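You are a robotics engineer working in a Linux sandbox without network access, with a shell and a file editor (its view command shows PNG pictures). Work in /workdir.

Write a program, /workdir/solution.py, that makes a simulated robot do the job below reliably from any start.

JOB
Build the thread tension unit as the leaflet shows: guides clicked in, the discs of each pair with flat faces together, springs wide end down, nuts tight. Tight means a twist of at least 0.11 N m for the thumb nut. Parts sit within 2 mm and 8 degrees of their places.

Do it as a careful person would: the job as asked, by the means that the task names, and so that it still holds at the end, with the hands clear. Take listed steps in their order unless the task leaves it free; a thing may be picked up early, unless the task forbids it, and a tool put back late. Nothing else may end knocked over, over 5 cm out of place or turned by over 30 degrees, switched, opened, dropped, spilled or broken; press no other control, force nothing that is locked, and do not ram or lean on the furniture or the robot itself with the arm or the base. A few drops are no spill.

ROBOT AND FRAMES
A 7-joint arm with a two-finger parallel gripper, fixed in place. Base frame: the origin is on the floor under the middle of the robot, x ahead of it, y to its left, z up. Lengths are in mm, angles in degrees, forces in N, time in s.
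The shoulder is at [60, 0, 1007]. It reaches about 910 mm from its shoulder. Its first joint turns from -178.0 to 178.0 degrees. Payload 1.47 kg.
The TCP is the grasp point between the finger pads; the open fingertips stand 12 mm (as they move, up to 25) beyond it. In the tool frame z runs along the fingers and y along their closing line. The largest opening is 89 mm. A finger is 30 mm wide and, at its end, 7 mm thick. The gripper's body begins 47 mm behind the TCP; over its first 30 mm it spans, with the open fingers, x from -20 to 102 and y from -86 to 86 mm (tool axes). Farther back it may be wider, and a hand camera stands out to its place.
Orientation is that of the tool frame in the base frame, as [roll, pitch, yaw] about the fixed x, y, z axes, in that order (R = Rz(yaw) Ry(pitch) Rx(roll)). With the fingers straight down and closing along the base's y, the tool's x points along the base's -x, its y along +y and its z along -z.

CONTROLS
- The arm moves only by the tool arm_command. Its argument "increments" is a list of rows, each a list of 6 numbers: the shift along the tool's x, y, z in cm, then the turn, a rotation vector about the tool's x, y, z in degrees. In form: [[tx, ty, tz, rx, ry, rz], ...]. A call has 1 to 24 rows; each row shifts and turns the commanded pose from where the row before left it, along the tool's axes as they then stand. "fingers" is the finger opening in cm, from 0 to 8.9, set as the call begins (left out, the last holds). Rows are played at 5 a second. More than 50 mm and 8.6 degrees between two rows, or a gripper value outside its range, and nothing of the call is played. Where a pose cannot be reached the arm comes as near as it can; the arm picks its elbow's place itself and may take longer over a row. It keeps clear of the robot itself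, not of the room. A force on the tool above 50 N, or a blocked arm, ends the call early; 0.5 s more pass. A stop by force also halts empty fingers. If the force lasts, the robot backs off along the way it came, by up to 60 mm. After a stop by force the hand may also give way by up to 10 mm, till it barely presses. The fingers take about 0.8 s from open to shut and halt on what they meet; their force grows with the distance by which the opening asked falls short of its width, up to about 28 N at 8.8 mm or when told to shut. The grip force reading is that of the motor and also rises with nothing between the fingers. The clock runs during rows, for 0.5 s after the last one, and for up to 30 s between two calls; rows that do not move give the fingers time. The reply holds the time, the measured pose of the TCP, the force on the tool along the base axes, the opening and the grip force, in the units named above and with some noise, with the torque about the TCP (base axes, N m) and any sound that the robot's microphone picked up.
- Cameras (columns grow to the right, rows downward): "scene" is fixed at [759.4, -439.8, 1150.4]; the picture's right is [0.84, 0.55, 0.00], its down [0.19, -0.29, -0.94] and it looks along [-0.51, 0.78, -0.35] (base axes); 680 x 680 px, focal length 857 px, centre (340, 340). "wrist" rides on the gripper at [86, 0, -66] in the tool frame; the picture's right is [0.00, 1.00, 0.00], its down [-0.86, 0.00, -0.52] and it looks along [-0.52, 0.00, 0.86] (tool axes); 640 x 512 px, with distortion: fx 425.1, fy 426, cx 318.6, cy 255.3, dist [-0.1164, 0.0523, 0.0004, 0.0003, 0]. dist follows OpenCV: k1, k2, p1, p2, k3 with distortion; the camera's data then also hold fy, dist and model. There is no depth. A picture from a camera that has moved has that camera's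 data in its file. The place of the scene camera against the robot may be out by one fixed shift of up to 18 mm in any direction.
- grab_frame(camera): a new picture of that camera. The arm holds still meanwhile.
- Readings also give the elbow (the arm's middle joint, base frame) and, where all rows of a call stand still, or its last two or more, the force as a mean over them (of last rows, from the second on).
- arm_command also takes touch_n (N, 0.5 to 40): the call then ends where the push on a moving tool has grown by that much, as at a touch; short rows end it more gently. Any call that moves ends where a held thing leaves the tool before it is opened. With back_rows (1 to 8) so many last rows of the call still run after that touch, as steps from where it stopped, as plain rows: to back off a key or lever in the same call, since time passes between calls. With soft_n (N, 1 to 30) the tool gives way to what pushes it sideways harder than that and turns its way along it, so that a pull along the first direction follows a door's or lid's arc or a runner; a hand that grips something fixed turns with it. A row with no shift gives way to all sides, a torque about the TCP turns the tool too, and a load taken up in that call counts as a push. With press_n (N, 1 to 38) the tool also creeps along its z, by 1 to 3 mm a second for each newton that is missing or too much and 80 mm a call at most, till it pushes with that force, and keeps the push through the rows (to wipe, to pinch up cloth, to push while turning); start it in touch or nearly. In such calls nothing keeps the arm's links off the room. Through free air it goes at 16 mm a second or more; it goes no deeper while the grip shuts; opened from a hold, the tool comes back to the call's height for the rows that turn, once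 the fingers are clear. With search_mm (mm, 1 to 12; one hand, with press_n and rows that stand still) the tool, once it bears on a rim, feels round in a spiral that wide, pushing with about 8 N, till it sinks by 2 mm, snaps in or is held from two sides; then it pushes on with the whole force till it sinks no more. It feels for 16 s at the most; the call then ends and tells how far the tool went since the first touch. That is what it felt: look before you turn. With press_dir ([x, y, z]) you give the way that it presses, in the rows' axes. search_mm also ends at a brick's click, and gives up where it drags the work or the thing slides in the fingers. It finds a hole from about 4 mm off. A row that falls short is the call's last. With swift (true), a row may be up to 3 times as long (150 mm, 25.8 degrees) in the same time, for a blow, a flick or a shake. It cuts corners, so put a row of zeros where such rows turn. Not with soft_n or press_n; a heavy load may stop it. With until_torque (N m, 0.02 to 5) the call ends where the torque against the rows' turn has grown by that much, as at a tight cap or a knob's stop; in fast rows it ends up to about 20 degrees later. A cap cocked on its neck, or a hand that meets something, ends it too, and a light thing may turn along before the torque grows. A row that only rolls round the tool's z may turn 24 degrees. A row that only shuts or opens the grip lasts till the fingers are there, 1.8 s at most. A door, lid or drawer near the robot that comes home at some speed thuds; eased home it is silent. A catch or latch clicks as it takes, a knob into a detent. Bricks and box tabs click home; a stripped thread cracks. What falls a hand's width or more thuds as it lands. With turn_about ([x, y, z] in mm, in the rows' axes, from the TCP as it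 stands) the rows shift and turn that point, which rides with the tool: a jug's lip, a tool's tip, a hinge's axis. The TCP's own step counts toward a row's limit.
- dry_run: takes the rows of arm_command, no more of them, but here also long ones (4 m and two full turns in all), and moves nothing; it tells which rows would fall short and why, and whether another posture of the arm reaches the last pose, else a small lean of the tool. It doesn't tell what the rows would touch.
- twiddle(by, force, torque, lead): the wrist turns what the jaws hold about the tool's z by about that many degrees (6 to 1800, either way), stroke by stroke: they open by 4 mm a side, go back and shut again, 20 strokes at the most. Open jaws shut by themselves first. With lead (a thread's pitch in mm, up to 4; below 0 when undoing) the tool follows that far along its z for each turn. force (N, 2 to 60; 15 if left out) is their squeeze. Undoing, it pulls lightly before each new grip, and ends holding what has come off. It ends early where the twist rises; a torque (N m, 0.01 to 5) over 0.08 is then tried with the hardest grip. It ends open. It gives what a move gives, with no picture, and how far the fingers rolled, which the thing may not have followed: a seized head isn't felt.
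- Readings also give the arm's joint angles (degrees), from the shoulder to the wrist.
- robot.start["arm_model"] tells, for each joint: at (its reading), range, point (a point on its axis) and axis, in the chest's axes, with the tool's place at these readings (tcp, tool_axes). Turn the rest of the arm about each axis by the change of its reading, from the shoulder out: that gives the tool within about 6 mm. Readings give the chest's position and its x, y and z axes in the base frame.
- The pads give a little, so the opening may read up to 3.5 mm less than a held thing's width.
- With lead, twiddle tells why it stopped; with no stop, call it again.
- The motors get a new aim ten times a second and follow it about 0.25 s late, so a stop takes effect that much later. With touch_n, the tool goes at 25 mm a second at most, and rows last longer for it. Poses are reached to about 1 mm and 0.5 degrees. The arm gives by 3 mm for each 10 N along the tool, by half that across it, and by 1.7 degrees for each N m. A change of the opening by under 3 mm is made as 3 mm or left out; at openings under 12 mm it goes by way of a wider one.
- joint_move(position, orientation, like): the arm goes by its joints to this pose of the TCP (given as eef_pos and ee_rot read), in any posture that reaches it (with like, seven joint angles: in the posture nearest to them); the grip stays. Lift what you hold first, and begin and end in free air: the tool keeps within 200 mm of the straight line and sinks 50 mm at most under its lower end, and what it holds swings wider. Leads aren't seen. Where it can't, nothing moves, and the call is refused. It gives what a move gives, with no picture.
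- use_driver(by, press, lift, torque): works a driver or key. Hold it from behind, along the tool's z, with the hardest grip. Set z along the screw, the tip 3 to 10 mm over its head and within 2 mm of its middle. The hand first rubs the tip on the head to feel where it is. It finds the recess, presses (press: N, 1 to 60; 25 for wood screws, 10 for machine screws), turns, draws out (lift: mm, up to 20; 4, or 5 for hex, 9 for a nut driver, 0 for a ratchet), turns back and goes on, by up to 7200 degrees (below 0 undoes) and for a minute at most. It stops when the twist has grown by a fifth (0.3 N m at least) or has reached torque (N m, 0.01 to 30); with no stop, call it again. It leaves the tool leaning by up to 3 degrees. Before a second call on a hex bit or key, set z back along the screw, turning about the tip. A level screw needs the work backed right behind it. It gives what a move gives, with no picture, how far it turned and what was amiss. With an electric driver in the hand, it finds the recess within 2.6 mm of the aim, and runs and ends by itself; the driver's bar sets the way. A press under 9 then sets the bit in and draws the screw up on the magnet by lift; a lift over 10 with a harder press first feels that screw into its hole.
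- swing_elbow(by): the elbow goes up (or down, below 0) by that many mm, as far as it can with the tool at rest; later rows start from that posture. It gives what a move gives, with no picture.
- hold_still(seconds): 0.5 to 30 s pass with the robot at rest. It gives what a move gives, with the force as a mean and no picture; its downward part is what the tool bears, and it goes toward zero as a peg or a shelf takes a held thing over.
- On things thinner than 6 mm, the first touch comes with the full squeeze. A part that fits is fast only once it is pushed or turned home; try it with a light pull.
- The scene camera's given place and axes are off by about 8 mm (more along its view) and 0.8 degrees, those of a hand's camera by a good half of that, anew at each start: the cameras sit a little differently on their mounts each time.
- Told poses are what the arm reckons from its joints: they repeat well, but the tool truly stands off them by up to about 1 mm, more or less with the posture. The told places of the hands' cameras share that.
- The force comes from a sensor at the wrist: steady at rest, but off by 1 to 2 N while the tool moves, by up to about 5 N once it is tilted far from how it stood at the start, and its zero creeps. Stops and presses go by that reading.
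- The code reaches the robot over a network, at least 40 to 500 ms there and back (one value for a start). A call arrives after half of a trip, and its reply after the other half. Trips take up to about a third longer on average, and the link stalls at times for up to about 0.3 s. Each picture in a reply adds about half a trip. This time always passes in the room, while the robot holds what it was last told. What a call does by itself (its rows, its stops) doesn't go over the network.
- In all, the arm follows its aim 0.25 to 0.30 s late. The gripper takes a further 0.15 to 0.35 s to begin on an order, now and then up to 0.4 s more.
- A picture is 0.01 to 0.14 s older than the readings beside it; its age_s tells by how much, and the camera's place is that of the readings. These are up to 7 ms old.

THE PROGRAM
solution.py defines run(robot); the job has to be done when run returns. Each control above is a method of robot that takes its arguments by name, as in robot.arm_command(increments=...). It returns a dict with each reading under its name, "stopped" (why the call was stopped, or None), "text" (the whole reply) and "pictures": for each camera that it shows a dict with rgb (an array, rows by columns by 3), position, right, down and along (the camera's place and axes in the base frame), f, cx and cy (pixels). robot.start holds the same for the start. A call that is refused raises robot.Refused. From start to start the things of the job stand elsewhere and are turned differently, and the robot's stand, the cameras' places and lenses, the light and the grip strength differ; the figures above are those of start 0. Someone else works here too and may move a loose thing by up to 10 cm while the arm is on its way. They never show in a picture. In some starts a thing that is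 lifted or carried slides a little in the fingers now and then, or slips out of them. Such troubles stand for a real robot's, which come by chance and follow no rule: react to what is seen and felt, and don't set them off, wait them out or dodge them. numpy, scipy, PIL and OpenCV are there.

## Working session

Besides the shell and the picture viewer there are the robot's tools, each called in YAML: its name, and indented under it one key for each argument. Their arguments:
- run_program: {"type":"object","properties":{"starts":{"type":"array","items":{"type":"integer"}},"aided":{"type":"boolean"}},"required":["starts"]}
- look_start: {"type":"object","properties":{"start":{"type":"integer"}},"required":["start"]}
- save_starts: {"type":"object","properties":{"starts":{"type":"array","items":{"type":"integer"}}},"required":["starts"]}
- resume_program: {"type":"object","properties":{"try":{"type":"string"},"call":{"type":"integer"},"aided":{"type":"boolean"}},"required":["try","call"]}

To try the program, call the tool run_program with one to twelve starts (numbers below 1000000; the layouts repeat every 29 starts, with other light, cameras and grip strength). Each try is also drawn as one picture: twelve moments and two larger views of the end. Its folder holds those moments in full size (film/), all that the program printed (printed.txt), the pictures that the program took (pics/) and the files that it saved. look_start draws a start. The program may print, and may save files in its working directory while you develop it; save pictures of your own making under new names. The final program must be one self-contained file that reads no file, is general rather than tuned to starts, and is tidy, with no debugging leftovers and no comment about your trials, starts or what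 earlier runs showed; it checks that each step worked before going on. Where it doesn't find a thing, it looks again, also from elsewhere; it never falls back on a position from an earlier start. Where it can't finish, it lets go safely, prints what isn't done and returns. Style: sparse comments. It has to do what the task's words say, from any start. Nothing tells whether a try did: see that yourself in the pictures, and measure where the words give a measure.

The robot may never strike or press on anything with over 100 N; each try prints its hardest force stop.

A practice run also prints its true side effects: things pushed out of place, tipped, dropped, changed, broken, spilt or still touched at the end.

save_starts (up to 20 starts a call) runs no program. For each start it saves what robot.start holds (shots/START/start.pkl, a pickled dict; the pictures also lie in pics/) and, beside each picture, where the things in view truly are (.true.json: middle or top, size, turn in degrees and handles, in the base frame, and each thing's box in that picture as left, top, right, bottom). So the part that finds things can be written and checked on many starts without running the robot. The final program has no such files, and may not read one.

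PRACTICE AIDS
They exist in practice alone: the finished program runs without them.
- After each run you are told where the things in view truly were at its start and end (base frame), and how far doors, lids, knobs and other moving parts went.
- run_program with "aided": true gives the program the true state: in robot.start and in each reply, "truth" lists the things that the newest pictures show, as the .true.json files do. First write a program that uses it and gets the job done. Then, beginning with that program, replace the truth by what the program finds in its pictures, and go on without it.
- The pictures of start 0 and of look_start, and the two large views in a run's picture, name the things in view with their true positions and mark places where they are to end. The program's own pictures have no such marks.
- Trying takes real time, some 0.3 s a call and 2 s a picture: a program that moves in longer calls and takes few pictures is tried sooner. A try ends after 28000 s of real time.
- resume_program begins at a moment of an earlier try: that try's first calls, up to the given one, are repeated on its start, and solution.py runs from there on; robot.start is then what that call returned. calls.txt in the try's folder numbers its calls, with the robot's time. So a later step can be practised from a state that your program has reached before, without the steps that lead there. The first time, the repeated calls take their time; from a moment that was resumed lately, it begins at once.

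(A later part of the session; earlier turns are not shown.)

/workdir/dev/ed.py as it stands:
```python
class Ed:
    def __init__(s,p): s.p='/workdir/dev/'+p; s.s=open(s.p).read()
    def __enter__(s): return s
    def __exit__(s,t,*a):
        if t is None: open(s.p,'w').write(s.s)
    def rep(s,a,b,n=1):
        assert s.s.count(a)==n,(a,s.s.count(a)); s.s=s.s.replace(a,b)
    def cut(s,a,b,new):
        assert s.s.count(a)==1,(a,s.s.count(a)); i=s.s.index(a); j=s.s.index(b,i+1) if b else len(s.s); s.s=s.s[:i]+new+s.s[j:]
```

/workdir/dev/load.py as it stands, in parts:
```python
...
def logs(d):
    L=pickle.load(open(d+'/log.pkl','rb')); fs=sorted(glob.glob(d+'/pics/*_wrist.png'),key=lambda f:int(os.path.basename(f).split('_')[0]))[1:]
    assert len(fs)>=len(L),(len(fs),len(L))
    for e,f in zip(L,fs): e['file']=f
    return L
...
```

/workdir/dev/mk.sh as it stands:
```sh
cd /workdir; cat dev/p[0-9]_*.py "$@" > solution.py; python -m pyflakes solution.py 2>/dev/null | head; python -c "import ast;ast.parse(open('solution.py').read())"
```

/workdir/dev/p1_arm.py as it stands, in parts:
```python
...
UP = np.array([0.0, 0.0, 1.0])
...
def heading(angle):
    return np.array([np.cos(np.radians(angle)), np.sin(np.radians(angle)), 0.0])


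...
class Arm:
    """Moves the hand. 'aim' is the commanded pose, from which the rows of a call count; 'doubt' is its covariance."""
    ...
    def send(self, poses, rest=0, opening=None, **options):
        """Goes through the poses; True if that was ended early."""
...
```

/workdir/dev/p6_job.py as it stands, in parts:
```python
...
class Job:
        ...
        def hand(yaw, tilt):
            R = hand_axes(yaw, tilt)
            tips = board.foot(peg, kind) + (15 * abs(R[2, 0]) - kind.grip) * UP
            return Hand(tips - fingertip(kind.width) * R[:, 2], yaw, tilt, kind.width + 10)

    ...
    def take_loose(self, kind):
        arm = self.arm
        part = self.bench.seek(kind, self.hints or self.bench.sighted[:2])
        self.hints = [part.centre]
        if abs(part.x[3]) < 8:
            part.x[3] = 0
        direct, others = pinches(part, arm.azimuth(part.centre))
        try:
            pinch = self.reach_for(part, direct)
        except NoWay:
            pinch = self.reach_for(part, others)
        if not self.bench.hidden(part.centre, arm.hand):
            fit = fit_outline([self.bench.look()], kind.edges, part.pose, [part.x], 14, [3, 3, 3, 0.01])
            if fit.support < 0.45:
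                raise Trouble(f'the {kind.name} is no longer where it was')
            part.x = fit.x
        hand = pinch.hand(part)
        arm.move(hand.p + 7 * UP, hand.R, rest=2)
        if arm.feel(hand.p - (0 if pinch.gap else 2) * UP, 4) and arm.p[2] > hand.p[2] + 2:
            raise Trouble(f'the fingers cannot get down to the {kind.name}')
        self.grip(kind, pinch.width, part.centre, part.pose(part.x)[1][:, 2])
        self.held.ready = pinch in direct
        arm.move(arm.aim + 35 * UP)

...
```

run_program:
  starts: [220,245,212,217,211,243,207,213,241,233]

```text
start 220: the program ran to its end; ended at 953 s after 444 calls; force stops 0; side effects: none; picture: runs/040_start220/film.png
truly, at the start (base frame, mm): tension block middle [508.0, -66.0, 780.0], turned -66.0 degrees; felt washer middle [489.0, 203.0, 763.0], turned 107.0 degrees; tension disc middle [448.0, 132.0, 760.0], turned 107.0 degrees; tension disc middle [415.0, 237.0, 763.0], turned 107.0 degrees; brass collar middle [505.0, 150.0, 763.0], turned 107.0 degrees; cone spring middle [464.0, 80.0, 768.0], turned 107.0 degrees; stop washer middle [472.0, 255.0, 763.0], turned 107.0 degrees; felt washer middle [450.0, -271.0, 763.0], turned 103.0 degrees; tension disc middle [497.0, -204.0, 760.0], turned 103.0 degrees; tension disc middle [521.0, -311.0, 763.0], turned 103.0 degrees; brass collar middle [438.0, -217.0, 763.0], turned 103.0 degrees; cone spring middle [462.0, -324.0, 768.0], turned 103.0 degrees; stop washer middle [475.0, -378.0, 763.0], turned 103.0 degrees; thumb nut middle [431.0, 185.0, 768.0], turned 107.0 degrees; thread guide middle [587.0, 172.0, 747.0], turned 1.0 degrees; thumb nut middle [509.0, -257.0, 768.0], turned 103.0 degrees
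truly, at the end (base frame, mm): tension block middle [508.0, -66.0, 780.0], turned -66.0 degrees; tension disc middle [498.0, -37.0, 780.0], turned 39.0 degrees; tension disc middle [498.0, -37.0, 785.0], turned 9.0 degrees; brass collar middle [498.0, -36.0, 787.0], turned 113.0 degrees; cone spring middle [498.0, -36.0, 797.0], turned 113.0 degrees; stop washer middle [498.0, -37.0, 806.0], turned 84.0 degrees; tension disc middle [523.0, -93.0, 780.0], turned 69.0 degrees; tension disc middle [523.0, -94.0, 785.0], turned 99.0 degrees; brass collar middle [523.0, -93.0, 787.0], turned 147.0 degrees; cone spring middle [523.0, -93.0, 797.0], turned 170.0 degrees; stop washer middle [523.0, -94.0, 806.0], turned 133.0 degrees; thumb nut middle [498.0, -37.0, 815.0], turned 96.0 degrees; thread guide middle [538.0, -127.0, 781.0], turned -60.0 degrees; thumb nut middle [523.0, -93.0, 815.0], turned 130.0 degrees; thread guide middle [483.0, -3.0, 781.0], turned 1.0 degrees; tension unit leaflet middle [704.0, -83.0, 885.0], turned -93.0 degrees

start 245: the program ran to its end; ended at 1041 s after 460 calls; force stops 0; side effects: none; picture: runs/040_start245/film.png
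truly, at the start (base frame, mm): tension block middle [393.0, 32.0, 780.0], turned -14.0 degrees; felt washer middle [405.0, 340.0, 763.0], turned 71.0 degrees; tension disc middle [330.0, 307.0, 760.0], turned 71.0 degrees; tension disc middle [366.0, 412.0, 763.0], turned 71.0 degrees; brass collar middle [387.0, 288.0, 763.0], turned 71.0 degrees; cone spring middle [312.0, 255.0, 768.0], turned 71.0 degrees; stop washer middle [423.0, 392.0, 763.0], turned 71.0 degrees; felt washer middle [295.0, -149.0, 763.0], turned 108.0 degrees; tension disc middle [335.0, -78.0, 760.0], turned 108.0 degrees; tension disc middle [369.0, -183.0, 763.0], turned 108.0 degrees; brass collar middle [278.0, -96.0, 763.0], turned 108.0 degrees; cone spring middle [311.0, -201.0, 768.0], turned 108.0 degrees; stop washer middle [328.0, -254.0, 763.0], turned 108.0 degrees; thumb nut middle [348.0, 360.0, 768.0], turned 71.0 degrees; thread guide middle [515.0, 104.0, 747.0], turned 51.0 degrees; thumb nut middle [352.0, -131.0, 768.0], turned 108.0 degrees
truly, at the end (base frame, mm): tension block middle [392.0, 32.0, 780.0], turned -14.0 degrees; tension disc middle [422.0, 27.0, 780.0], turned 31.0 degrees; tension disc middle [423.0, 26.0, 785.0], turned 61.0 degrees; brass collar middle [423.0, 26.0, 787.0], turned -2.0 degrees; cone spring middle [423.0, 26.0, 797.0], turned 5.0 degrees; stop washer middle [423.0, 26.0, 806.0], turned 15.0 degrees; tension disc middle [362.0, 41.0, 780.0], turned 121.0 degrees; tension disc middle [363.0, 41.0, 785.0], turned 174.0 degrees; brass collar middle [362.0, 41.0, 787.0], turned 93.0 degrees; cone spring middle [363.0, 41.0, 797.0], turned 148.0 degrees; stop washer middle [363.0, 41.0, 806.0], turned 141.0 degrees; thumb nut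 middle [423.0, 26.0, 815.0], turned 6.0 degrees; thread guide middle [459.0, 17.0, 781.0], turned 175.0 degrees; thumb nut middle [363.0, 41.0, 815.0], turned 99.0 degrees; thread guide middle [327.0, 50.0, 781.0], turned 73.0 degrees; tension unit leaflet middle [619.0, 54.0, 885.0], turned -89.0 degrees

start 212: the program ran to its end; ended at 899 s after 433 calls; force stops 0; side effects: none; picture: runs/040_start212/film.png
truly, at the start (base frame, mm): tension block middle [354.0, -122.0, 780.0], turned 159.0 degrees; felt washer middle [436.0, 97.0, 763.0], turned 82.0 degrees; tension disc middle [369.0, 52.0, 760.0], turned 82.0 degrees; tension disc middle [385.0, 160.0, 763.0], turned 82.0 degrees; brass collar middle [428.0, 43.0, 763.0], turned 82.0 degrees; cone spring middle [361.0, -3.0, 768.0], turned 82.0 degrees; stop washer middle [444.0, 152.0, 763.0], turned 82.0 degrees; felt washer middle [316.0, -337.0, 763.0], turned 98.0 degrees; tension disc middle [367.0, -274.0, 760.0], turned 98.0 degrees; tension disc middle [383.0, -383.0, 763.0], turned 98.0 degrees; brass collar middle [307.0, -283.0, 763.0], turned 98.0 degrees; cone spring middle [324.0, -391.0, 768.0], turned 98.0 degrees; stop washer middle [332.0, -446.0, 763.0], turned 98.0 degrees; thumb nut middle [377.0, 106.0, 768.0], turned 82.0 degrees; thread guide middle [285.0, 53.0, 747.0], turned 120.0 degrees; thumb nut middle [375.0, -328.0, 768.0], turned 98.0 degrees
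truly, at the end (base frame, mm): tension block middle [354.0, -122.0, 780.0], turned 159.0 degrees; tension disc middle [383.0, -136.0, 780.0], turned 39.0 degrees; tension disc middle [382.0, -135.0, 785.0], turned 39.0 degrees; brass collar middle [383.0, -135.0, 787.0], turned 86.0 degrees; cone spring middle [383.0, -136.0, 797.0], turned 69.0 degrees; stop washer middle [382.0, -135.0, 806.0], turned 44.0 degrees; tension disc middle [325.0, -113.0, 780.0], turned 127.0 degrees; tension disc middle [325.0, -113.0, 785.0], turned 127.0 degrees; brass collar middle [325.0, -113.0, 787.0], turned 138.0 degrees; cone spring middle [323.0, -113.0, 797.0], turned 141.0 degrees; stop washer middle [325.0, -113.0, 806.0], turned 135.0 degrees; thumb nut middle [382.0, -135.0, 815.0], turned 37.0 degrees; thread guide middle [417.0, -149.0, 781.0], turned -59.0 degrees; thumb nut middle [325.0, -113.0, 815.0], turned 127.0 degrees; thread guide middle [290.0, -100.0, 781.0], turned -90.0 degrees; tension unit leaflet middle [578.0, -80.0, 885.0], turned -85.0 degrees

start 217: the program ran to its end; ended at 923 s after 453 calls; force stops 0; side effects: none; picture: runs/040_start217/film.png
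truly, at the start (base frame, mm): tension block middle [502.0, -146.0, 780.0], turned 127.0 degrees; felt washer middle [479.0, 144.0, 763.0], turned 103.0 degrees; tension disc middle [433.0, 77.0, 760.0], turned 103.0 degrees; tension disc middle [408.0, 184.0, 763.0], turned 103.0 degrees; brass collar middle [491.0, 90.0, 763.0], turned 103.0 degrees; cone spring middle [445.0, 23.0, 768.0], turned 103.0 degrees; stop washer middle [466.0, 198.0, 763.0], turned 103.0 degrees; felt washer middle [432.0, -350.0, 763.0], turned 75.0 degrees; tension disc middle [504.0, -312.0, 760.0], turned 75.0 degrees; tension disc middle [476.0, -418.0, 763.0], turned 75.0 degrees; brass collar middle [446.0, -297.0, 763.0], turned 75.0 degrees; cone spring middle [418.0, -403.0, 768.0], turned 75.0 degrees; stop washer middle [404.0, -456.0, 763.0], turned 75.0 degrees; thumb nut middle [420.0, 131.0, 768.0], turned 103.0 degrees; thread guide middle [624.0, 212.0, 747.0], turned -153.0 degrees; thumb nut middle [490.0, -365.0, 768.0], turned 75.0 degrees
truly, at the end (base frame, mm): tension block middle [502.0, -147.0, 780.0], turned 127.0 degrees; tension disc middle [482.0, -123.0, 780.0], turned 52.0 degrees; tension disc middle [481.0, -123.0, 785.0], turned 52.0 degrees; brass collar middle [482.0, -123.0, 787.0], turned 37.0 degrees; cone spring middle [481.0, -123.0, 797.0], turned 37.0 degrees; stop washer middle [481.0, -123.0, 806.0], turned 82.0 degrees; tension disc middle [519.0, -172.0, 780.0], turned 82.0 degrees; tension disc middle [518.0, -173.0, 785.0], turned 83.0 degrees; brass collar middle [519.0, -172.0, 787.0], turned 62.0 degrees; cone spring middle [519.0, -173.0, 797.0], turned 59.0 degrees; stop washer middle [519.0, -173.0, 806.0], turned 89.0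 degrees; thumb nut middle [481.0, -123.0, 815.0], turned 78.0 degrees; thread guide middle [541.0, -202.0, 781.0], turned -86.0 degrees; thumb nut middle [519.0, -173.0, 815.0], turned 55.0 degrees; thread guide middle [459.0, -94.0, 781.0], turned 3.0 degrees; tension unit leaflet middle [694.0, -120.0, 885.0], turned -92.0 degrees

start 211: the program ran to its end; ended at 989 s after 441 calls; force stops 0; side effects: none; picture: runs/040_start211/film.png
truly, at the start (base frame, mm): tension block middle [437.0, 33.0, 780.0], turned 64.0 degrees; felt washer middle [464.0, 315.0, 763.0], turned 115.0 degrees; tension disc middle [433.0, 240.0, 760.0], turned 115.0 degrees; tension disc middle [387.0, 340.0, 763.0], turned 115.0 degrees; brass collar middle [488.0, 266.0, 763.0], turned 115.0 degrees; cone spring middle [457.0, 190.0, 768.0], turned 115.0 degrees; stop washer middle [441.0, 365.0, 763.0], turned 115.0 degrees; felt washer middle [464.0, -162.0, 763.0], turned 87.0 degrees; tension disc middle [527.0, -111.0, 760.0], turned 87.0 degrees; tension disc middle [521.0, -221.0, 763.0], turned 87.0 degrees; brass collar middle [467.0, -108.0, 763.0], turned 87.0 degrees; cone spring middle [461.0, -217.0, 768.0], turned 87.0 degrees; stop washer middle [458.0, -272.0, 763.0], turned 87.0 degrees; thumb nut middle [410.0, 290.0, 768.0], turned 115.0 degrees; thread guide middle [517.0, 287.0, 751.0], turned 51.0 degrees; thumb nut middle [524.0, -166.0, 768.0], turned 87.0 degrees
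truly, at the end (base frame, mm): tension block middle [436.0, 33.0, 780.0], turned 64.0 degrees; tension disc middle [448.0, 62.0, 780.0], turned 139.0 degrees; tension disc middle [449.0, 62.0, 785.0], turned 109.0 degrees; brass collar middle [448.0, 62.0, 787.0], turned 54.0 degrees; cone spring middle [448.0, 62.0, 797.0], turned 64.0 degrees; stop washer middle [448.0, 62.0, 806.0], turned 109.0 degrees; tension disc middle [422.0, 6.0, 780.0], turned 124.0 degrees; tension disc middle [421.0, 7.0, 785.0], turned 155.0 degrees; brass collar middle [421.0, 6.0, 787.0], turned 51.0 degrees; cone spring middle [422.0, 6.0, 797.0], turned 80.0 degrees; stop washer middle [421.0, 6.0, 806.0], turned 118.0 degrees; thumb nut middle [448.0, 62.0, 815.0], turned 64.0 degrees; thread guide middle [405.0, -27.0, 781.0], turned -15.0 degrees; thumb nut middle [421.0, 6.0, 815.0], turned 93.0 degrees; thread guide middle [464.0, 95.0, 781.0], turned -4.0 degrees; peg board middle [493.0, -191.0, 754.0], turned -93.0 degrees

start 243: the program ran to its end; ended at 965 s after 497 calls; force stops 0; side effects: none; picture: runs/040_start243/film.png
truly, at the start (base frame, mm): tension block middle [409.0, 212.0, 780.0], turned -130.0 degrees; felt washer middle [200.0, 462.0, 763.0], turned 154.0 degrees; tension disc middle [222.0, 384.0, 760.0], turned 154.0 degrees; tension disc middle [124.0, 433.0, 763.0], turned 154.0 degrees; brass collar middle [249.0, 438.0, 763.0], turned 154.0 degrees; cone spring middle [271.0, 359.0, 768.0], turned 154.0 degrees; stop washer middle [150.0, 487.0, 763.0], turned 154.0 degrees; felt washer middle [556.0, 140.0, 763.0], turned 131.0 degrees; tension disc middle [565.0, 220.0, 760.0], turned 131.0 degrees; tension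 disc middle [637.0, 138.0, 763.0], turned 131.0 degrees; brass collar middle [520.0, 181.0, 763.0], turned 131.0 degrees; cone spring middle [592.0, 98.0, 768.0], turned 131.0 degrees; stop washer middle [629.0, 57.0, 763.0], turned 131.0 degrees; thumb nut middle [173.0, 408.0, 768.0], turned 154.0 degrees; thread guide middle [388.0, 418.0, 747.0], turned 100.0 degrees; thumb nut middle [601.0, 179.0, 768.0], turned 131.0 degrees
truly, at the end (base frame, mm): tension block middle [409.0, 212.0, 780.0], turned -130.0 degrees; tension disc middle [430.0, 235.0, 780.0], turned 126.0 degrees; tension disc middle [430.0, 234.0, 785.0], turned 95.0 degrees; brass collar middle [430.0, 235.0, 787.0], turned 140.0 degrees; cone spring middle [430.0, 234.0, 797.0], turned 140.0 degrees; stop washer middle [430.0, 235.0, 806.0], turned 101.0 degrees; tension disc middle [390.0, 187.0, 780.0], turned -175.0 degrees; tension disc middle [391.0, 187.0, 785.0], turned 155.0 degrees; brass collar middle [391.0, 187.0, 787.0], turned 156.0 degrees; cone spring middle [390.0, 187.0, 797.0], turned 161.0 degrees; stop washer middle [391.0, 187.0, 806.0], turned 149.0 degrees; thumb nut middle [430.0, 235.0, 815.0], turned 123.0 degrees; thread guide middle [367.0, 159.0, 781.0], turned -31.0 degrees; thumb nut middle [391.0, 187.0, 815.0], turned -149.0 degrees; thread guide middle [454.0, 263.0, 781.0], turned 180.0 degrees; tension unit leaflet middle [567.0, 396.0, 885.0], turned -48.0 degrees

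start 207: the program ran to its end; ended at 913 s after 458 calls; force stops 0; side effects: none; picture: runs/040_start207/film.png
truly, at the start (base frame, mm): tension block middle [506.0, 78.0, 780.0], turned 154.0 degrees; felt washer middle [556.0, 330.0, 763.0], turned 76.0 degrees; tension disc middle [484.0, 291.0, 760.0], turned 76.0 degrees; tension disc middle [510.0, 398.0, 763.0], turned 76.0 degrees; brass collar middle [542.0, 277.0, 763.0], turned 76.0 degrees; cone spring middle [471.0, 238.0, 768.0], turned 76.0 degrees; stop washer middle [569.0, 384.0, 763.0], turned 76.0 degrees; felt washer middle [425.0, -157.0, 763.0], turned 88.0 degrees; tension disc middle [486.0, -104.0, 760.0], turned 88.0 degrees; tension disc middle [483.0, -214.0, 763.0], turned 88.0 degrees; brass collar middle [426.0, -102.0, 763.0], turned 88.0 degrees; cone spring middle [423.0, -212.0, 768.0], turned 88.0 degrees; stop washer middle [422.0, -267.0, 763.0], turned 88.0 degrees; thumb nut middle [497.0, 344.0, 768.0], turned 76.0 degrees; thumb nut middle [485.0, -159.0, 768.0], turned 88.0 degrees; thread guide middle [578.0, -72.0, 747.0], turned 147.0 degrees
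truly, at the end (base frame, mm): tension block middle [506.0, 78.0, 780.0], turned 154.0 degrees; tension disc middle [533.0, 64.0, 780.0], turned 19.0 degrees; tension disc middle [533.0, 63.0, 785.0], turned 31.0 degrees; brass collar middle [533.0, 63.0, 787.0], turned 38.0 degrees; cone spring middle [533.0, 63.0, 797.0], turned 42.0 degrees; stop washer middle [533.0, 63.0, 806.0], turned 27.0 degrees; tension disc middle [477.0, 90.0, 780.0], turned 80.0 degrees; tension disc middle [477.0, 90.0, 785.0], turned 108.0 degrees; brass collar middle [477.0, 90.0, 787.0], turned 66.0 degrees; cone spring middle [476.0, 89.0, 797.0], turned 85.0 degrees; stop washer middle [477.0, 90.0, 806.0], turned 133.0 degrees; thumb nut middle [533.0, 63.0, 815.0], turned -8.0 degrees; thread guide middle [566.0, 47.0, 781.0], turned -94.0 degrees; thumb nut middle [477.0, 90.0, 815.0], turned 79.0 degrees; thread guide middle [444.0, 106.0, 781.0], turned 30.0 degrees; tension unit leaflet middle [716.0, 130.0, 885.0], turned -94.0 degrees

start 213: the program ran to its end; ended at 958 s after 459 calls; force stops 0; side effects: none; picture: runs/040_start213/film.png
truly, at the start (base frame, mm): tension block middle [550.0, 86.0, 780.0], turned -138.0 degrees; felt washer middle [628.0, 346.0, 763.0], turned 94.0 degrees; tension disc middle [572.0, 287.0, 760.0], turned 94.0 degrees; tension disc middle [565.0, 397.0, 763.0], turned 94.0 degrees; brass collar middle [632.0, 291.0, 763.0], turned 94.0 degrees; cone spring middle [576.0, 232.0, 768.0], turned 94.0 degrees; stop washer middle [625.0, 401.0, 763.0], turned 94.0 degrees; felt washer middle [510.0, -146.0, 763.0], turned 80.0 degrees; tension disc middle [578.0, -102.0, 760.0], turned 80.0 degrees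; tension disc middle [559.0, -210.0, 763.0], turned 80.0 degrees; brass collar middle [519.0, -91.0, 763.0], turned 80.0 degrees; cone spring middle [500.0, -200.0, 768.0], turned 80.0 degrees; stop washer middle [490.0, -254.0, 763.0], turned 80.0 degrees; thumb nut middle [569.0, 342.0, 768.0], turned 94.0 degrees; thread guide middle [494.0, 299.0, 747.0], turned 26.0 degrees; thumb nut middle [569.0, -156.0, 768.0], turned 80.0 degrees
truly, at the end (base frame, mm): tension block middle [550.0, 86.0, 780.0], turned -138.0 degrees; tension disc middle [575.0, 105.0, 780.0], turned 71.0 degrees; tension disc middle [574.0, 105.0, 785.0], turned 72.0 degrees; brass collar middle [575.0, 105.0, 787.0], turned 101.0 degrees; cone spring middle [575.0, 104.0, 797.0], turned 103.0 degrees; stop washer middle [575.0, 105.0, 806.0], turned 75.0 degrees; tension disc middle [528.0, 64.0, 780.0], turned 116.0 degrees; tension disc middle [529.0, 63.0, 785.0], turned 116.0 degrees; brass collar middle [528.0, 64.0, 787.0], turned 132.0 degrees; cone spring middle [528.0, 64.0, 797.0], turned 132.0 degrees; stop washer middle [528.0, 64.0, 806.0], turned 126.0 degrees; thumb nut middle [575.0, 105.0, 815.0], turned 94.0 degrees; thread guide middle [501.0, 39.0, 781.0], turned -107.0 degrees; thumb nut middle [528.0, 64.0, 815.0], turned 77.0 degrees; thread guide middle [602.0, 130.0, 781.0], turned 72.0 degrees; tension unit leaflet middle [790.0, 182.0, 885.0], turned -98.0 degrees

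start 241: the program ran to its end; ended at 866 s after 429 calls; force stops 0; side effects: none; picture: runs/040_start241/film.png
truly, at the start (base frame, mm): tension block middle [354.0, -122.0, 780.0], turned 159.0 degrees; felt washer middle [436.0, 97.0, 763.0], turned 82.0 degrees; tension disc middle [369.0, 52.0, 760.0], turned 82.0 degrees; tension disc middle [385.0, 160.0, 763.0], turned 82.0 degrees; brass collar middle [428.0, 43.0, 763.0], turned 82.0 degrees; cone spring middle [361.0, -3.0, 768.0], turned 82.0 degrees; stop washer middle [444.0, 152.0, 763.0], turned 82.0 degrees; felt washer middle [316.0, -337.0, 763.0], turned 98.0 degrees; tension disc middle [367.0, -274.0, 760.0], turned 98.0 degrees; tension disc middle [383.0, -383.0, 763.0], turned 98.0 degrees; brass collar middle [307.0, -283.0, 763.0], turned 98.0 degrees; cone spring middle [324.0, -391.0, 768.0], turned 98.0 degrees; stop washer middle [332.0, -446.0, 763.0], turned 98.0 degrees; thumb nut middle [377.0, 106.0, 768.0], turned 82.0 degrees; thread guide middle [285.0, 53.0, 747.0], turned 120.0 degrees; thumb nut middle [375.0, -328.0, 768.0], turned 98.0 degrees
truly, at the end (base frame, mm): tension block middle [354.0, -122.0, 780.0], turned 159.0 degrees; tension disc middle [324.0, -113.0, 780.0], turned 38.0 degrees; tension disc middle [325.0, -113.0, 785.0], turned 38.0 degrees; brass collar middle [324.0, -113.0, 787.0], turned 83.0 degrees; cone spring middle [324.0, -113.0, 797.0], turned 68.0 degrees; stop washer middle [324.0, -113.0, 806.0], turned 44.0 degrees; tension disc middle [382.0, -135.0, 780.0], turned 122.0 degrees; tension disc middle [382.0, -135.0, 785.0], turned 127.0 degrees; brass collar middle [382.0, -135.0, 787.0], turned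 145.0 degrees; cone spring middle [381.0, -135.0, 797.0], turned 140.0 degrees; stop washer middle [382.0, -135.0, 806.0], turned 137.0 degrees; thumb nut middle [325.0, -113.0, 815.0], turned 37.0 degrees; thread guide middle [417.0, -149.0, 781.0], turned -60.0 degrees; thumb nut middle [383.0, -135.0, 815.0], turned 132.0 degrees; thread guide middle [290.0, -100.0, 781.0], turned -90.0 degrees; tension unit leaflet middle [578.0, -80.0, 885.0], turned -85.0 degrees

start 233: the program ran to its end; ended at 996 s after 424 calls; force stops 0; side effects: none; picture: runs/040_start233/film.png
truly, at the start (base frame, mm): tension block middle [422.0, 112.0, 780.0], turned -50.0 degrees; felt washer middle [85.0, 587.0, 763.0], turned 166.0 degrees; tension disc middle [123.0, 515.0, 760.0], turned 166.0 degrees; tension disc middle [17.0, 542.0, 763.0], turned 166.0 degrees; brass collar middle [138.0, 574.0, 763.0], turned 166.0 degrees; cone spring middle [177.0, 502.0, 768.0], turned 166.0 degrees; stop washer middle [31.0, 600.0, 763.0], turned 166.0 degrees; felt washer middle [426.0, 234.0, 763.0], turned 138.0 degrees; tension disc middle [425.0, 315.0, 760.0], turned 138.0 degrees; tension disc middle [507.0, 242.0, 763.0], turned 138.0 degrees; brass collar middle [385.0, 270.0, 763.0], turned 138.0 degrees; cone spring middle [467.0, 197.0, 768.0], turned 138.0 degrees; stop washer middle [509.0, 161.0, 763.0], turned 138.0 degrees; thumb nut middle [70.0, 529.0, 768.0], turned 166.0 degrees; thread guide middle [308.0, 473.0, 747.0], turned 134.0 degrees; thumb nut middle [466.0, 278.0, 768.0], turned 138.0 degrees
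truly, at the end (base frame, mm): tension block middle [421.0, 112.0, 780.0], turned -50.0 degrees; tension disc middle [403.0, 137.0, 780.0], turned 57.0 degrees; tension disc middle [403.0, 137.0, 785.0], turned 26.0 degrees; brass collar middle [403.0, 137.0, 787.0], turned 130.0 degrees; cone spring middle [402.0, 137.0, 797.0], turned 130.0 degrees; stop washer middle [403.0, 137.0, 806.0], turned 138.0 degrees; tension disc middle [443.0, 90.0, 780.0], turned 63.0 degrees; tension disc middle [443.0, 90.0, 785.0], turned 92.0 degrees; brass collar middle [443.0, 90.0, 787.0], turned 130.0 degrees; cone spring middle [443.0, 90.0, 797.0], turned 160.0 degrees; stop washer middle [442.0, 90.0, 806.0], turned 125.0 degrees; thumb nut middle [403.0, 137.0, 815.0], turned 112.0 degrees; thread guide middle [467.0, 61.0, 781.0], turned 30.0 degrees; thumb nut middle [443.0, 90.0, 815.0], turned 110.0 degrees; thread guide middle [379.0, 166.0, 781.0], turned 31.0 degrees; peg board middle [467.0, 238.0, 754.0], turned -42.0 degrees
```

```bash
cd /workdir; python dev/an.py 040 | grep -v "fit recognise\|NOTE lay_out\|no clear way" | cut -c1-150; python - <<'EOF'
import json
d=json.load(open('/workdir/shots/212/pics/000_scene.true.json')); T=d if isinstance(d,list) else d['things']
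print([t for t in T if 'spring' in t['name']][:1])
EOF
awk '/== fit \[.cone spring., 1/{f=1} /== fit \[.stop washer., 1/{f=0} f' runs/040_start212/trace.txt | cut -c1-140
```

```text
##### 040_start207
##### 040_start211
  guide -1 72 | pic19 REFUSED joint_move it found no way there; nothing moved
  guide -1 72 | pic20 fit measure [0.6 5.64] 0.59 92
##### 040_start212
  guide -1 76 | pic15 survey
  felt washer 1 130 | pic25 fit measure [0.27 1.15] 0.3 37
##### 040_start213
  guide -1 92 | pic21 REFUSED joint_move it found no way there; nothing moved
  guide -1 92 | pic21 REFUSED joint_move it found no way there; nothing moved
##### 040_start217
  guide 1 43 | pic14 fit take_loose [385.16 -322.34 86.66 -0.] 0.4 154
  guide 1 43 | pic14 TROUBLE take_loose the guide is no longer where it was
  felt washer 1 150 | pic24 REFUSED joint_move it found no way there; nothing moved
  felt washer 1 150 | pic25 fit measure [-2.89 2.2] 0.69 36
  thumb nut -1 418 | pic64 probes 3
##### 040_start220
##### 040_start233
##### 040_start241
  guide -1 71 | pic15 survey
  thumb nut -1 384 | pic63 probes 3
##### 040_start243
  guide -1 77 | pic17 TROUBLE take_loose the fingers cannot get down to the guide
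  guide -1 77 | pic19 TROUBLE take_loose the fingers cannot get down to the guide
##### 040_start245
  guide -1 98 | pic21 REFUSED joint_move it found no way there; nothing moved
  guide -1 98 | pic21 REFUSED joint_move it found no way there; nothing moved
[{'name': 'cone spring', 'centre': [361.0, -3.0, 768.0], 'size': [20.0, 20.0, 15.0], 'yaw': 82.0, 'tilt': 0, 'foot_top_z': [761.0, 776.0], 'box': [262, 326, 278, 344]}]
== fit ['cone spring', 1] call 296
#300 pic48 take_from_peg<fetch [ 323.2 -391.9  814.4] [-52.   0.] w 30.4 t 421 q [-37.  16. -16.]
   fit refit [ 349.23 -360.65   98.49    0.54] 0.83 335
  #302 arm {'touch_n': 5} [323.8, -392.5, 778.4] F [-0.5, 0.3, 0.7] w 30.4  
   held cone spring [ 0.06 -0.   10.26] 0.0 18.4
#309 pic49 line_up<set_on_post [ 324.3 -113.3  861.5] [-21.   0.] w 18.4 t 433 q [-20. -13.   8.]
   fit refit [ 353.34 -124.17  158.94   -0.07] 0.9 134
   fit measure [-0.54  1.82] 0.54 39
  #313 arm {'touch_n': 5.5} [324.7, -113.2, 832.0] F [-0.4, 0.4, 0.6] w 18.4  
   lowered [ 324.36 -113.01  837.69] 5.7
  #314 arm {'touch_n': 6} [324.8, -113.2, 814.9] F [-0.7, 0.0, 0.7] w 18.4  
#317 pic50 see_home<finish [ 324.6 -113.5  865. ] [-21.   0.] w 29.1 t 445 q [-20. -13.   8.]
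   fit refit [ 353.46 -124.25  158.95   -0.12] 0.91 146
   fit sits [-0.01 -0.71  1.16] 0.74 69
== fit ['cone spring', -1] call 317
#320 pic51 take_from_peg<fetch [361.3  -4.1 814.8] [-8.  0.] w 29.1 t 448 q [-12.  -6.  12.]
   fit refit [402.53  74.01 261.83   0.44] 0.79 215
  #322 arm {'touch_n': 5} [360.9, -3.4, 779.4] F [-0.6, 0.4, 0.7] w 29.1  
   held cone spring [ 0.17 -0.   10.46] 0.2 19.5
#329 pic52 line_up<set_on_post [ 382.  -135.9  862. ] [-21.   0.] w 19.5 t 459 q [-22.  -8.   5.]
   fit refit [ 353.27 -124.23  158.86   -0.45] 0.86 129
   fit measure [ 0.08 -0.78] 0.63 43
  #331 arm {'touch_n': 5.5} [382.0, -135.5, 832.2] F [-0.7, 0.2, 0.6] w 19.5  
   lowered [ 381.99 -135.33  837.51] 5.3
  #332 arm {'touch_n': 6} [382.4, -135.8, 814.2] F [-0.7, 0.4, 0.5] w 19.5  
#335 pic53 see_home<finish [ 382.7 -135.7  864.7] [-21.   0.] w 29.1 t 469 q [-22.  -8.   4.]
   fit refit [ 353.32 -124.07  158.88    0.07] 0.83 138
   fit sits [-0.02 -0.11 -1.12] 0.72 69
```

```bash
cd /workdir && cat > dev/x_play.py <<'EOF'


def run(robot):
    arm = Arm(robot, lambda: [])
    p0 = arm.p.copy()
    for angle in (-21, 69):
        ends = []
        for sign in (1, -1):
            for k in range(1, 9):
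                arm.send([(p0 + sign * 0.6 * k * heading(angle), arm.aim_axes)], rest=3)
                force = np.array(arm.reply.get('mean force', arm.reply['contact_force']))
                if np.hypot(*force[:2]) > 2.5:
                    break
            ends.append(round(float((arm.p - p0) @ heading(angle)), 2))
            print(angle, sign, k, ends[-1], force)
            arm.send([(p0, arm.aim_axes)], rest=3)
EOF
sh dev/mk.sh dev/x_play.py; awk '/== fit \[.guide., -1/{f=1} /== fit \[.felt washer., 1/{f=0} f' runs/040_start243/trace.txt | grep -v "^  #[0-9]* arm {} " | cut -c1-150 | head -40
```

```text
== fit ['guide', -1] call 77
#81 pic16 look_at<search_near [689.5  66.3 820.1] [ 6. 25.] w 88.7 t 110 q [-18.  30. -22.]
   fit recognise [734.14  78.04 269.94  -0.62] 0.77 143
   fit recognise [734.45  78.43 271.55  22.67] 0.51 141
   fit recognise [734.29  77.13 268.96 -17.32] 0.5 169
   fit recognise [737.    68.05   0.   -90.  ] 0.28 120
  TROUBLE travel there is no clear way for the arm
#85 pic17 take_loose<fetch [733.7  87.7 796.7] [90. -0.] w 26.1 t 115 q [ -4.   3. -84.]
   fit take_loose [733.88  78.73 269.94  -0.  ] 0.81 140
  #87 arm {'touch_n': 4} [734.1, 89.8, 769.0] F [0.1, -0.1, 0.5] w 26.1 TOUCH 
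  TROUBLE take_loose the fingers cannot get down to the guide
#94 pic18 look_at<search_near [688.5  72.1 819.5] [ 7. 25.] w 88.7 t 128 q [-17.  27. -20.]
   fit recognise [734.12  78.   269.7   -0.73] 0.78 143
   fit recognise [734.2   78.53 270.04  21.46] 0.54 145
   fit recognise [734.33  77.1  269.19 -17.94] 0.53 167
   fit recognise [734.19  69.05  -0.   -90.  ] 0.51 125
  TROUBLE travel there is no clear way for the arm
#98 pic19 take_loose<fetch [734.5  88.5 796.1] [90.  0.] w 26.1 t 133 q [ -1.   2. -83.]
   fit take_loose [734.11  79.08 270.21  -0.  ] 0.81 140
  #100 arm {'touch_n': 4} [733.9, 90.1, 768.9] F [-0.1, 0.2, 0.9] w 26.1 TOUCH 
  TROUBLE take_loose the fingers cannot get down to the guide
#107 pic20 look_at<search_near [687.6  71.7 819.7] [ 7. 25.] w 88.4 t 144 q [-14.  22. -17.]
   fit recognise [734.04  78.14 269.68  -0.25] 0.81 143
   fit recognise [734.02  78.56 272.96  23.53] 0.55 143
   fit recognise [730.82  73.86 163.18 -35.98] 0.31 144
   fit recognise [734.05  69.26   0.   -90.  ] 0.55 125
  TROUBLE travel there is no clear way for the arm
#111 pic21 take_loose<fetch [733.4  89.3 795.9] [90. -0.] w 26.4 t 149 q [  0.  -0. -82.]
   fit take_loose [733.96  78.93 270.74  -0.  ] 0.74 141
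  #113 arm {'touch_n': 4} [734.1, 89.7, 769.1] F [-0.1, 0.2, 0.5] w 26.4 TOUCH 
  TROUBLE take_loose the fingers cannot get down to the guide
#120 pic22 look_at<search_near [687.6  71.8 819.9] [ 7. 25.] w 88.4 t 160 q [-12.  21. -16.]
   fit recognise [734.1   77.96 270.    -0.59] 0.73 143
   fit recognise [734.19  78.49 269.29  21.33] 0.54 145
   fit recognise [734.19  76.99 269.18 -16.56] 0.48 166
   fit recognise [734.11  68.96   0.   -90.  ] 0.48 125
  TROUBLE travel there is no clear way for the arm
#124 pic23 take_loose<fetch [733.9  88.5 796.4] [90.  0.] w 26.1 t 165 q [  1.  -1. -82.]
   fit take_loose [733.85  79.03 270.09  -0.  ] 0.81 140
  #126 arm {'touch_n': 4} [733.7, 90.1, 769.2] F [-0.3, 0.1, 0.6] w 26.1 TOUCH 
```

resume_program:
  try: "040_start212"
  call: 314

```text
start 212: the program ran to its end; ended at 471 s after 20 calls; force stops 0; side effects: tu spring1 is still touched; picture: runs/041_start212/film.png
truly, at the start (base frame, mm): tension block middle [354.0, -122.0, 780.0], turned 159.0 degrees; felt washer middle [436.0, 97.0, 763.0], turned 82.0 degrees; tension disc middle [369.0, 52.0, 760.0], turned 82.0 degrees; tension disc middle [385.0, 160.0, 763.0], turned 82.0 degrees; brass collar middle [428.0, 43.0, 763.0], turned 82.0 degrees; cone spring middle [361.0, -3.0, 768.0], turned 82.0 degrees; stop washer middle [444.0, 152.0, 763.0], turned 82.0 degrees; felt washer middle [316.0, -337.0, 763.0], turned 98.0 degrees; tension disc middle [367.0, -274.0, 760.0], turned 98.0 degrees; tension disc middle [383.0, -383.0, 763.0], turned 98.0 degrees; brass collar middle [307.0, -283.0, 763.0], turned 98.0 degrees; cone spring middle [324.0, -391.0, 768.0], turned 98.0 degrees; stop washer middle [332.0, -446.0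, 763.0], turned 98.0 degrees; thumb nut middle [377.0, 106.0, 768.0], turned 82.0 degrees; thread guide middle [285.0, 53.0, 747.0], turned 120.0 degrees; thumb nut middle [375.0, -328.0, 768.0], turned 98.0 degrees
truly, at the end (base frame, mm): tension block middle [354.0, -122.0, 780.0], turned 159.0 degrees; tension disc middle [383.0, -135.0, 780.0], turned 39.0 degrees; tension disc middle [382.0, -135.0, 785.0], turned 39.0 degrees; brass collar middle [383.0, -135.0, 786.0], turned 85.0 degrees; cone spring middle [361.0, -3.0, 768.0], turned 82.0 degrees; tension disc middle [325.0, -113.0, 780.0], turned 127.0 degrees; tension disc middle [325.0, -113.0, 785.0], turned 127.0 degrees; brass collar middle [325.0, -113.0, 786.0], turned 138.0 degrees; cone spring middle [324.0, -113.0, 803.0], turned 135.0 degrees; stop washer middle [332.0, -446.0, 763.0], turned 98.0 degrees; thumb nut middle [377.0, 106.0, 768.0], turned 82.0 degrees; thread guide middle [417.0, -149.0, 781.0], turned -59.0 degrees; thumb nut middle [375.0, -328.0, 768.0], turned 98.0 degrees; thread guide middle [290.0, -100.0, 781.0], turned -90.0 degrees; peg board middle [403.0, 74.0, 754.0], turned -98.0 degrees; tension unit leaflet middle [578.0, -80.0, 885.0], turned -85.0 degrees
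-21 1 5 1.88 [-3.11  1.85  1.18]
-21 -1 4 -0.98 [ 3.76 -2.27 -0.32]
69 1 4 1.62 [-2.47 -3.28  1.14]
69 -1 3 -0.85 [0.23 2.84 0.94]
```

```bash
cd /workdir; sh dev/mk.sh dev/dbg.py; awk '/== fit \[.guide., -1/{f=1} /== fit \[.felt washer., 1/{f=0} f' runs/040_start243/trace.txt | grep -v "^  #[0-9]* arm {} \|recognise" | cut -c1-130 | sed -n '20,36p'; grep -h -A1 "fit take_loose" runs/033_start69/trace.txt runs/023_start40/trace.txt | cut -c1-120; python - <<'EOF'
import sys; sys.path.insert(0,'dev')
from load import *
L=logs('runs/040_start243'); print([b[0] for b in L[17]['boards']], L[17]['block'][0])
cv2.imwrite('dev/m1.png',np.hstack([cv2.resize(cv2.imread(L[i]['file']),(500,400)) for i in (16,17)]))
EOF
```

```text
#120 pic22 look_at<search_near [687.6  71.8 819.9] [ 7. 25.] w 88.4 t 160 q [-12.  21. -16.]
  TROUBLE travel there is no clear way for the arm
#124 pic23 take_loose<fetch [733.9  88.5 796.4] [90.  0.] w 26.1 t 165 q [  1.  -1. -82.]
   fit take_loose [733.85  79.03 270.09  -0.  ] 0.81 140
  #126 arm {'touch_n': 4} [733.7, 90.1, 769.2] F [-0.3, 0.1, 0.6] w 26.1 TOUCH 
  TROUBLE take_loose the fingers cannot get down to the guide
#133 pic24 look_at<search_near [688.3  72.2 820.6] [ 7. 25.] w 88.7 t 176 q [-12.  20. -15.]
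  TROUBLE travel there is no clear way for the arm
#137 pic25 take_loose<fetch [733.5  88.5 796.2] [90.  0.] w 25.5 t 181 q [  2.  -2. -81.]
   fit take_loose [733.8   78.82 269.75  -0.  ] 0.84 140
  #139 arm {'touch_n': 4} [733.5, 89.3, 769.1] F [0.0, 0.2, 0.9] w 25.5 TOUCH 
  TROUBLE take_loose the fingers cannot get down to the guide
#146 pic26 look_at<search_near [688.1  72.3 820.4] [ 7. 25.] w 88.7 t 192 q [-11.  19. -14.]
  TROUBLE travel there is no clear way for the arm
#150 pic27 take_loose<fetch [733.6  85.8 795.7] [90. -0.] w 26.1 t 198 q [  5.  -5. -80.]
   fit take_loose [733.8   78.9  269.61  -0.  ] 0.83 140
  #152 arm {'touch_n': 4} [733.7, 86.3, 768.6] F [-1.0, -0.3, 3.2] w 26.4  
   fit take_loose [387.37 418.34 280.16   0.  ] 0.83 154
  #53 arm {'touch_n': 4} [391.0, 397.9, 768.7] F [0.7, 0.1, -0.3] w 26.0  
--
   fit take_loose [733.89  78.82 270.41  -0.  ] 0.85 141
  #83 arm {'touch_n': 4} [733.7, 86.2, 767.7] F [0.4, -0.7, 0.2] w 25.6 TOUCH 
--
   fit take_loose [526.85  -7.92 213.78   0.  ] 0.86 154
  #104 arm {'touch_n': 4} [509.6, -19.6, 768.9] F [0.5, -0.3, 0.6] w 25.6  
--
   fit take_loose [387.47 416.81 279.97   0.  ] 0.86 154
  #53 arm {'touch_n': 4} [391.3, 395.8, 768.2] F [1.0, 1.6, 1.4] w 26.3  
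--
   fit take_loose [733.46  78.75 270.45  -0.  ] 0.87 142
  #85 arm {'touch_n': 4} [733.1, 86.4, 767.8] F [-0.2, 0.2, 0.6] w 25.5 TOUCH 
--
   fit take_loose [525.17  -8.86 214.22   0.  ] 0.84 154
  #106 arm {'touch_n': 4} [508.3, -20.2, 768.7] F [1.6, 1.1, -0.4] w 26.0  
[array([597.17, 138.37, 131.25,   0.61]), array([211.14, 423.2 , 333.51,   0.44])] [411.08 211.2  230.37  -0.02]
```

View /workdir/dev/m1.png

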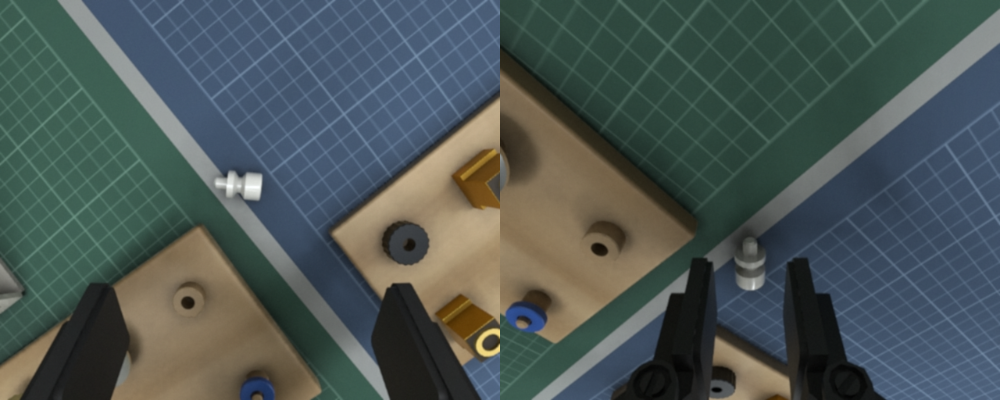

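```bash
cd /workdir && python - <<'EOF'
import sys; sys.path.insert(0,'dev')
from ed import Ed
with Ed('p6_job.py') as e:
    e.rep("* UP, 4) and arm.p[2] > hand.p[2] + 2:","* UP, 4) and arm.p[2] > hand.p[2] + 4.5:")
EOF
sh dev/mk.sh; python dev/lint.py; sh dev/mk.sh dev/dbg.py; cp dev/p[0-9]_*.py dev/bak6/
```

```text
unused globals []
unused methods/attrs []
unknown attrs ['LENGTH', 'NAME', 'TOP', 'WIDTH']
long lines []
```

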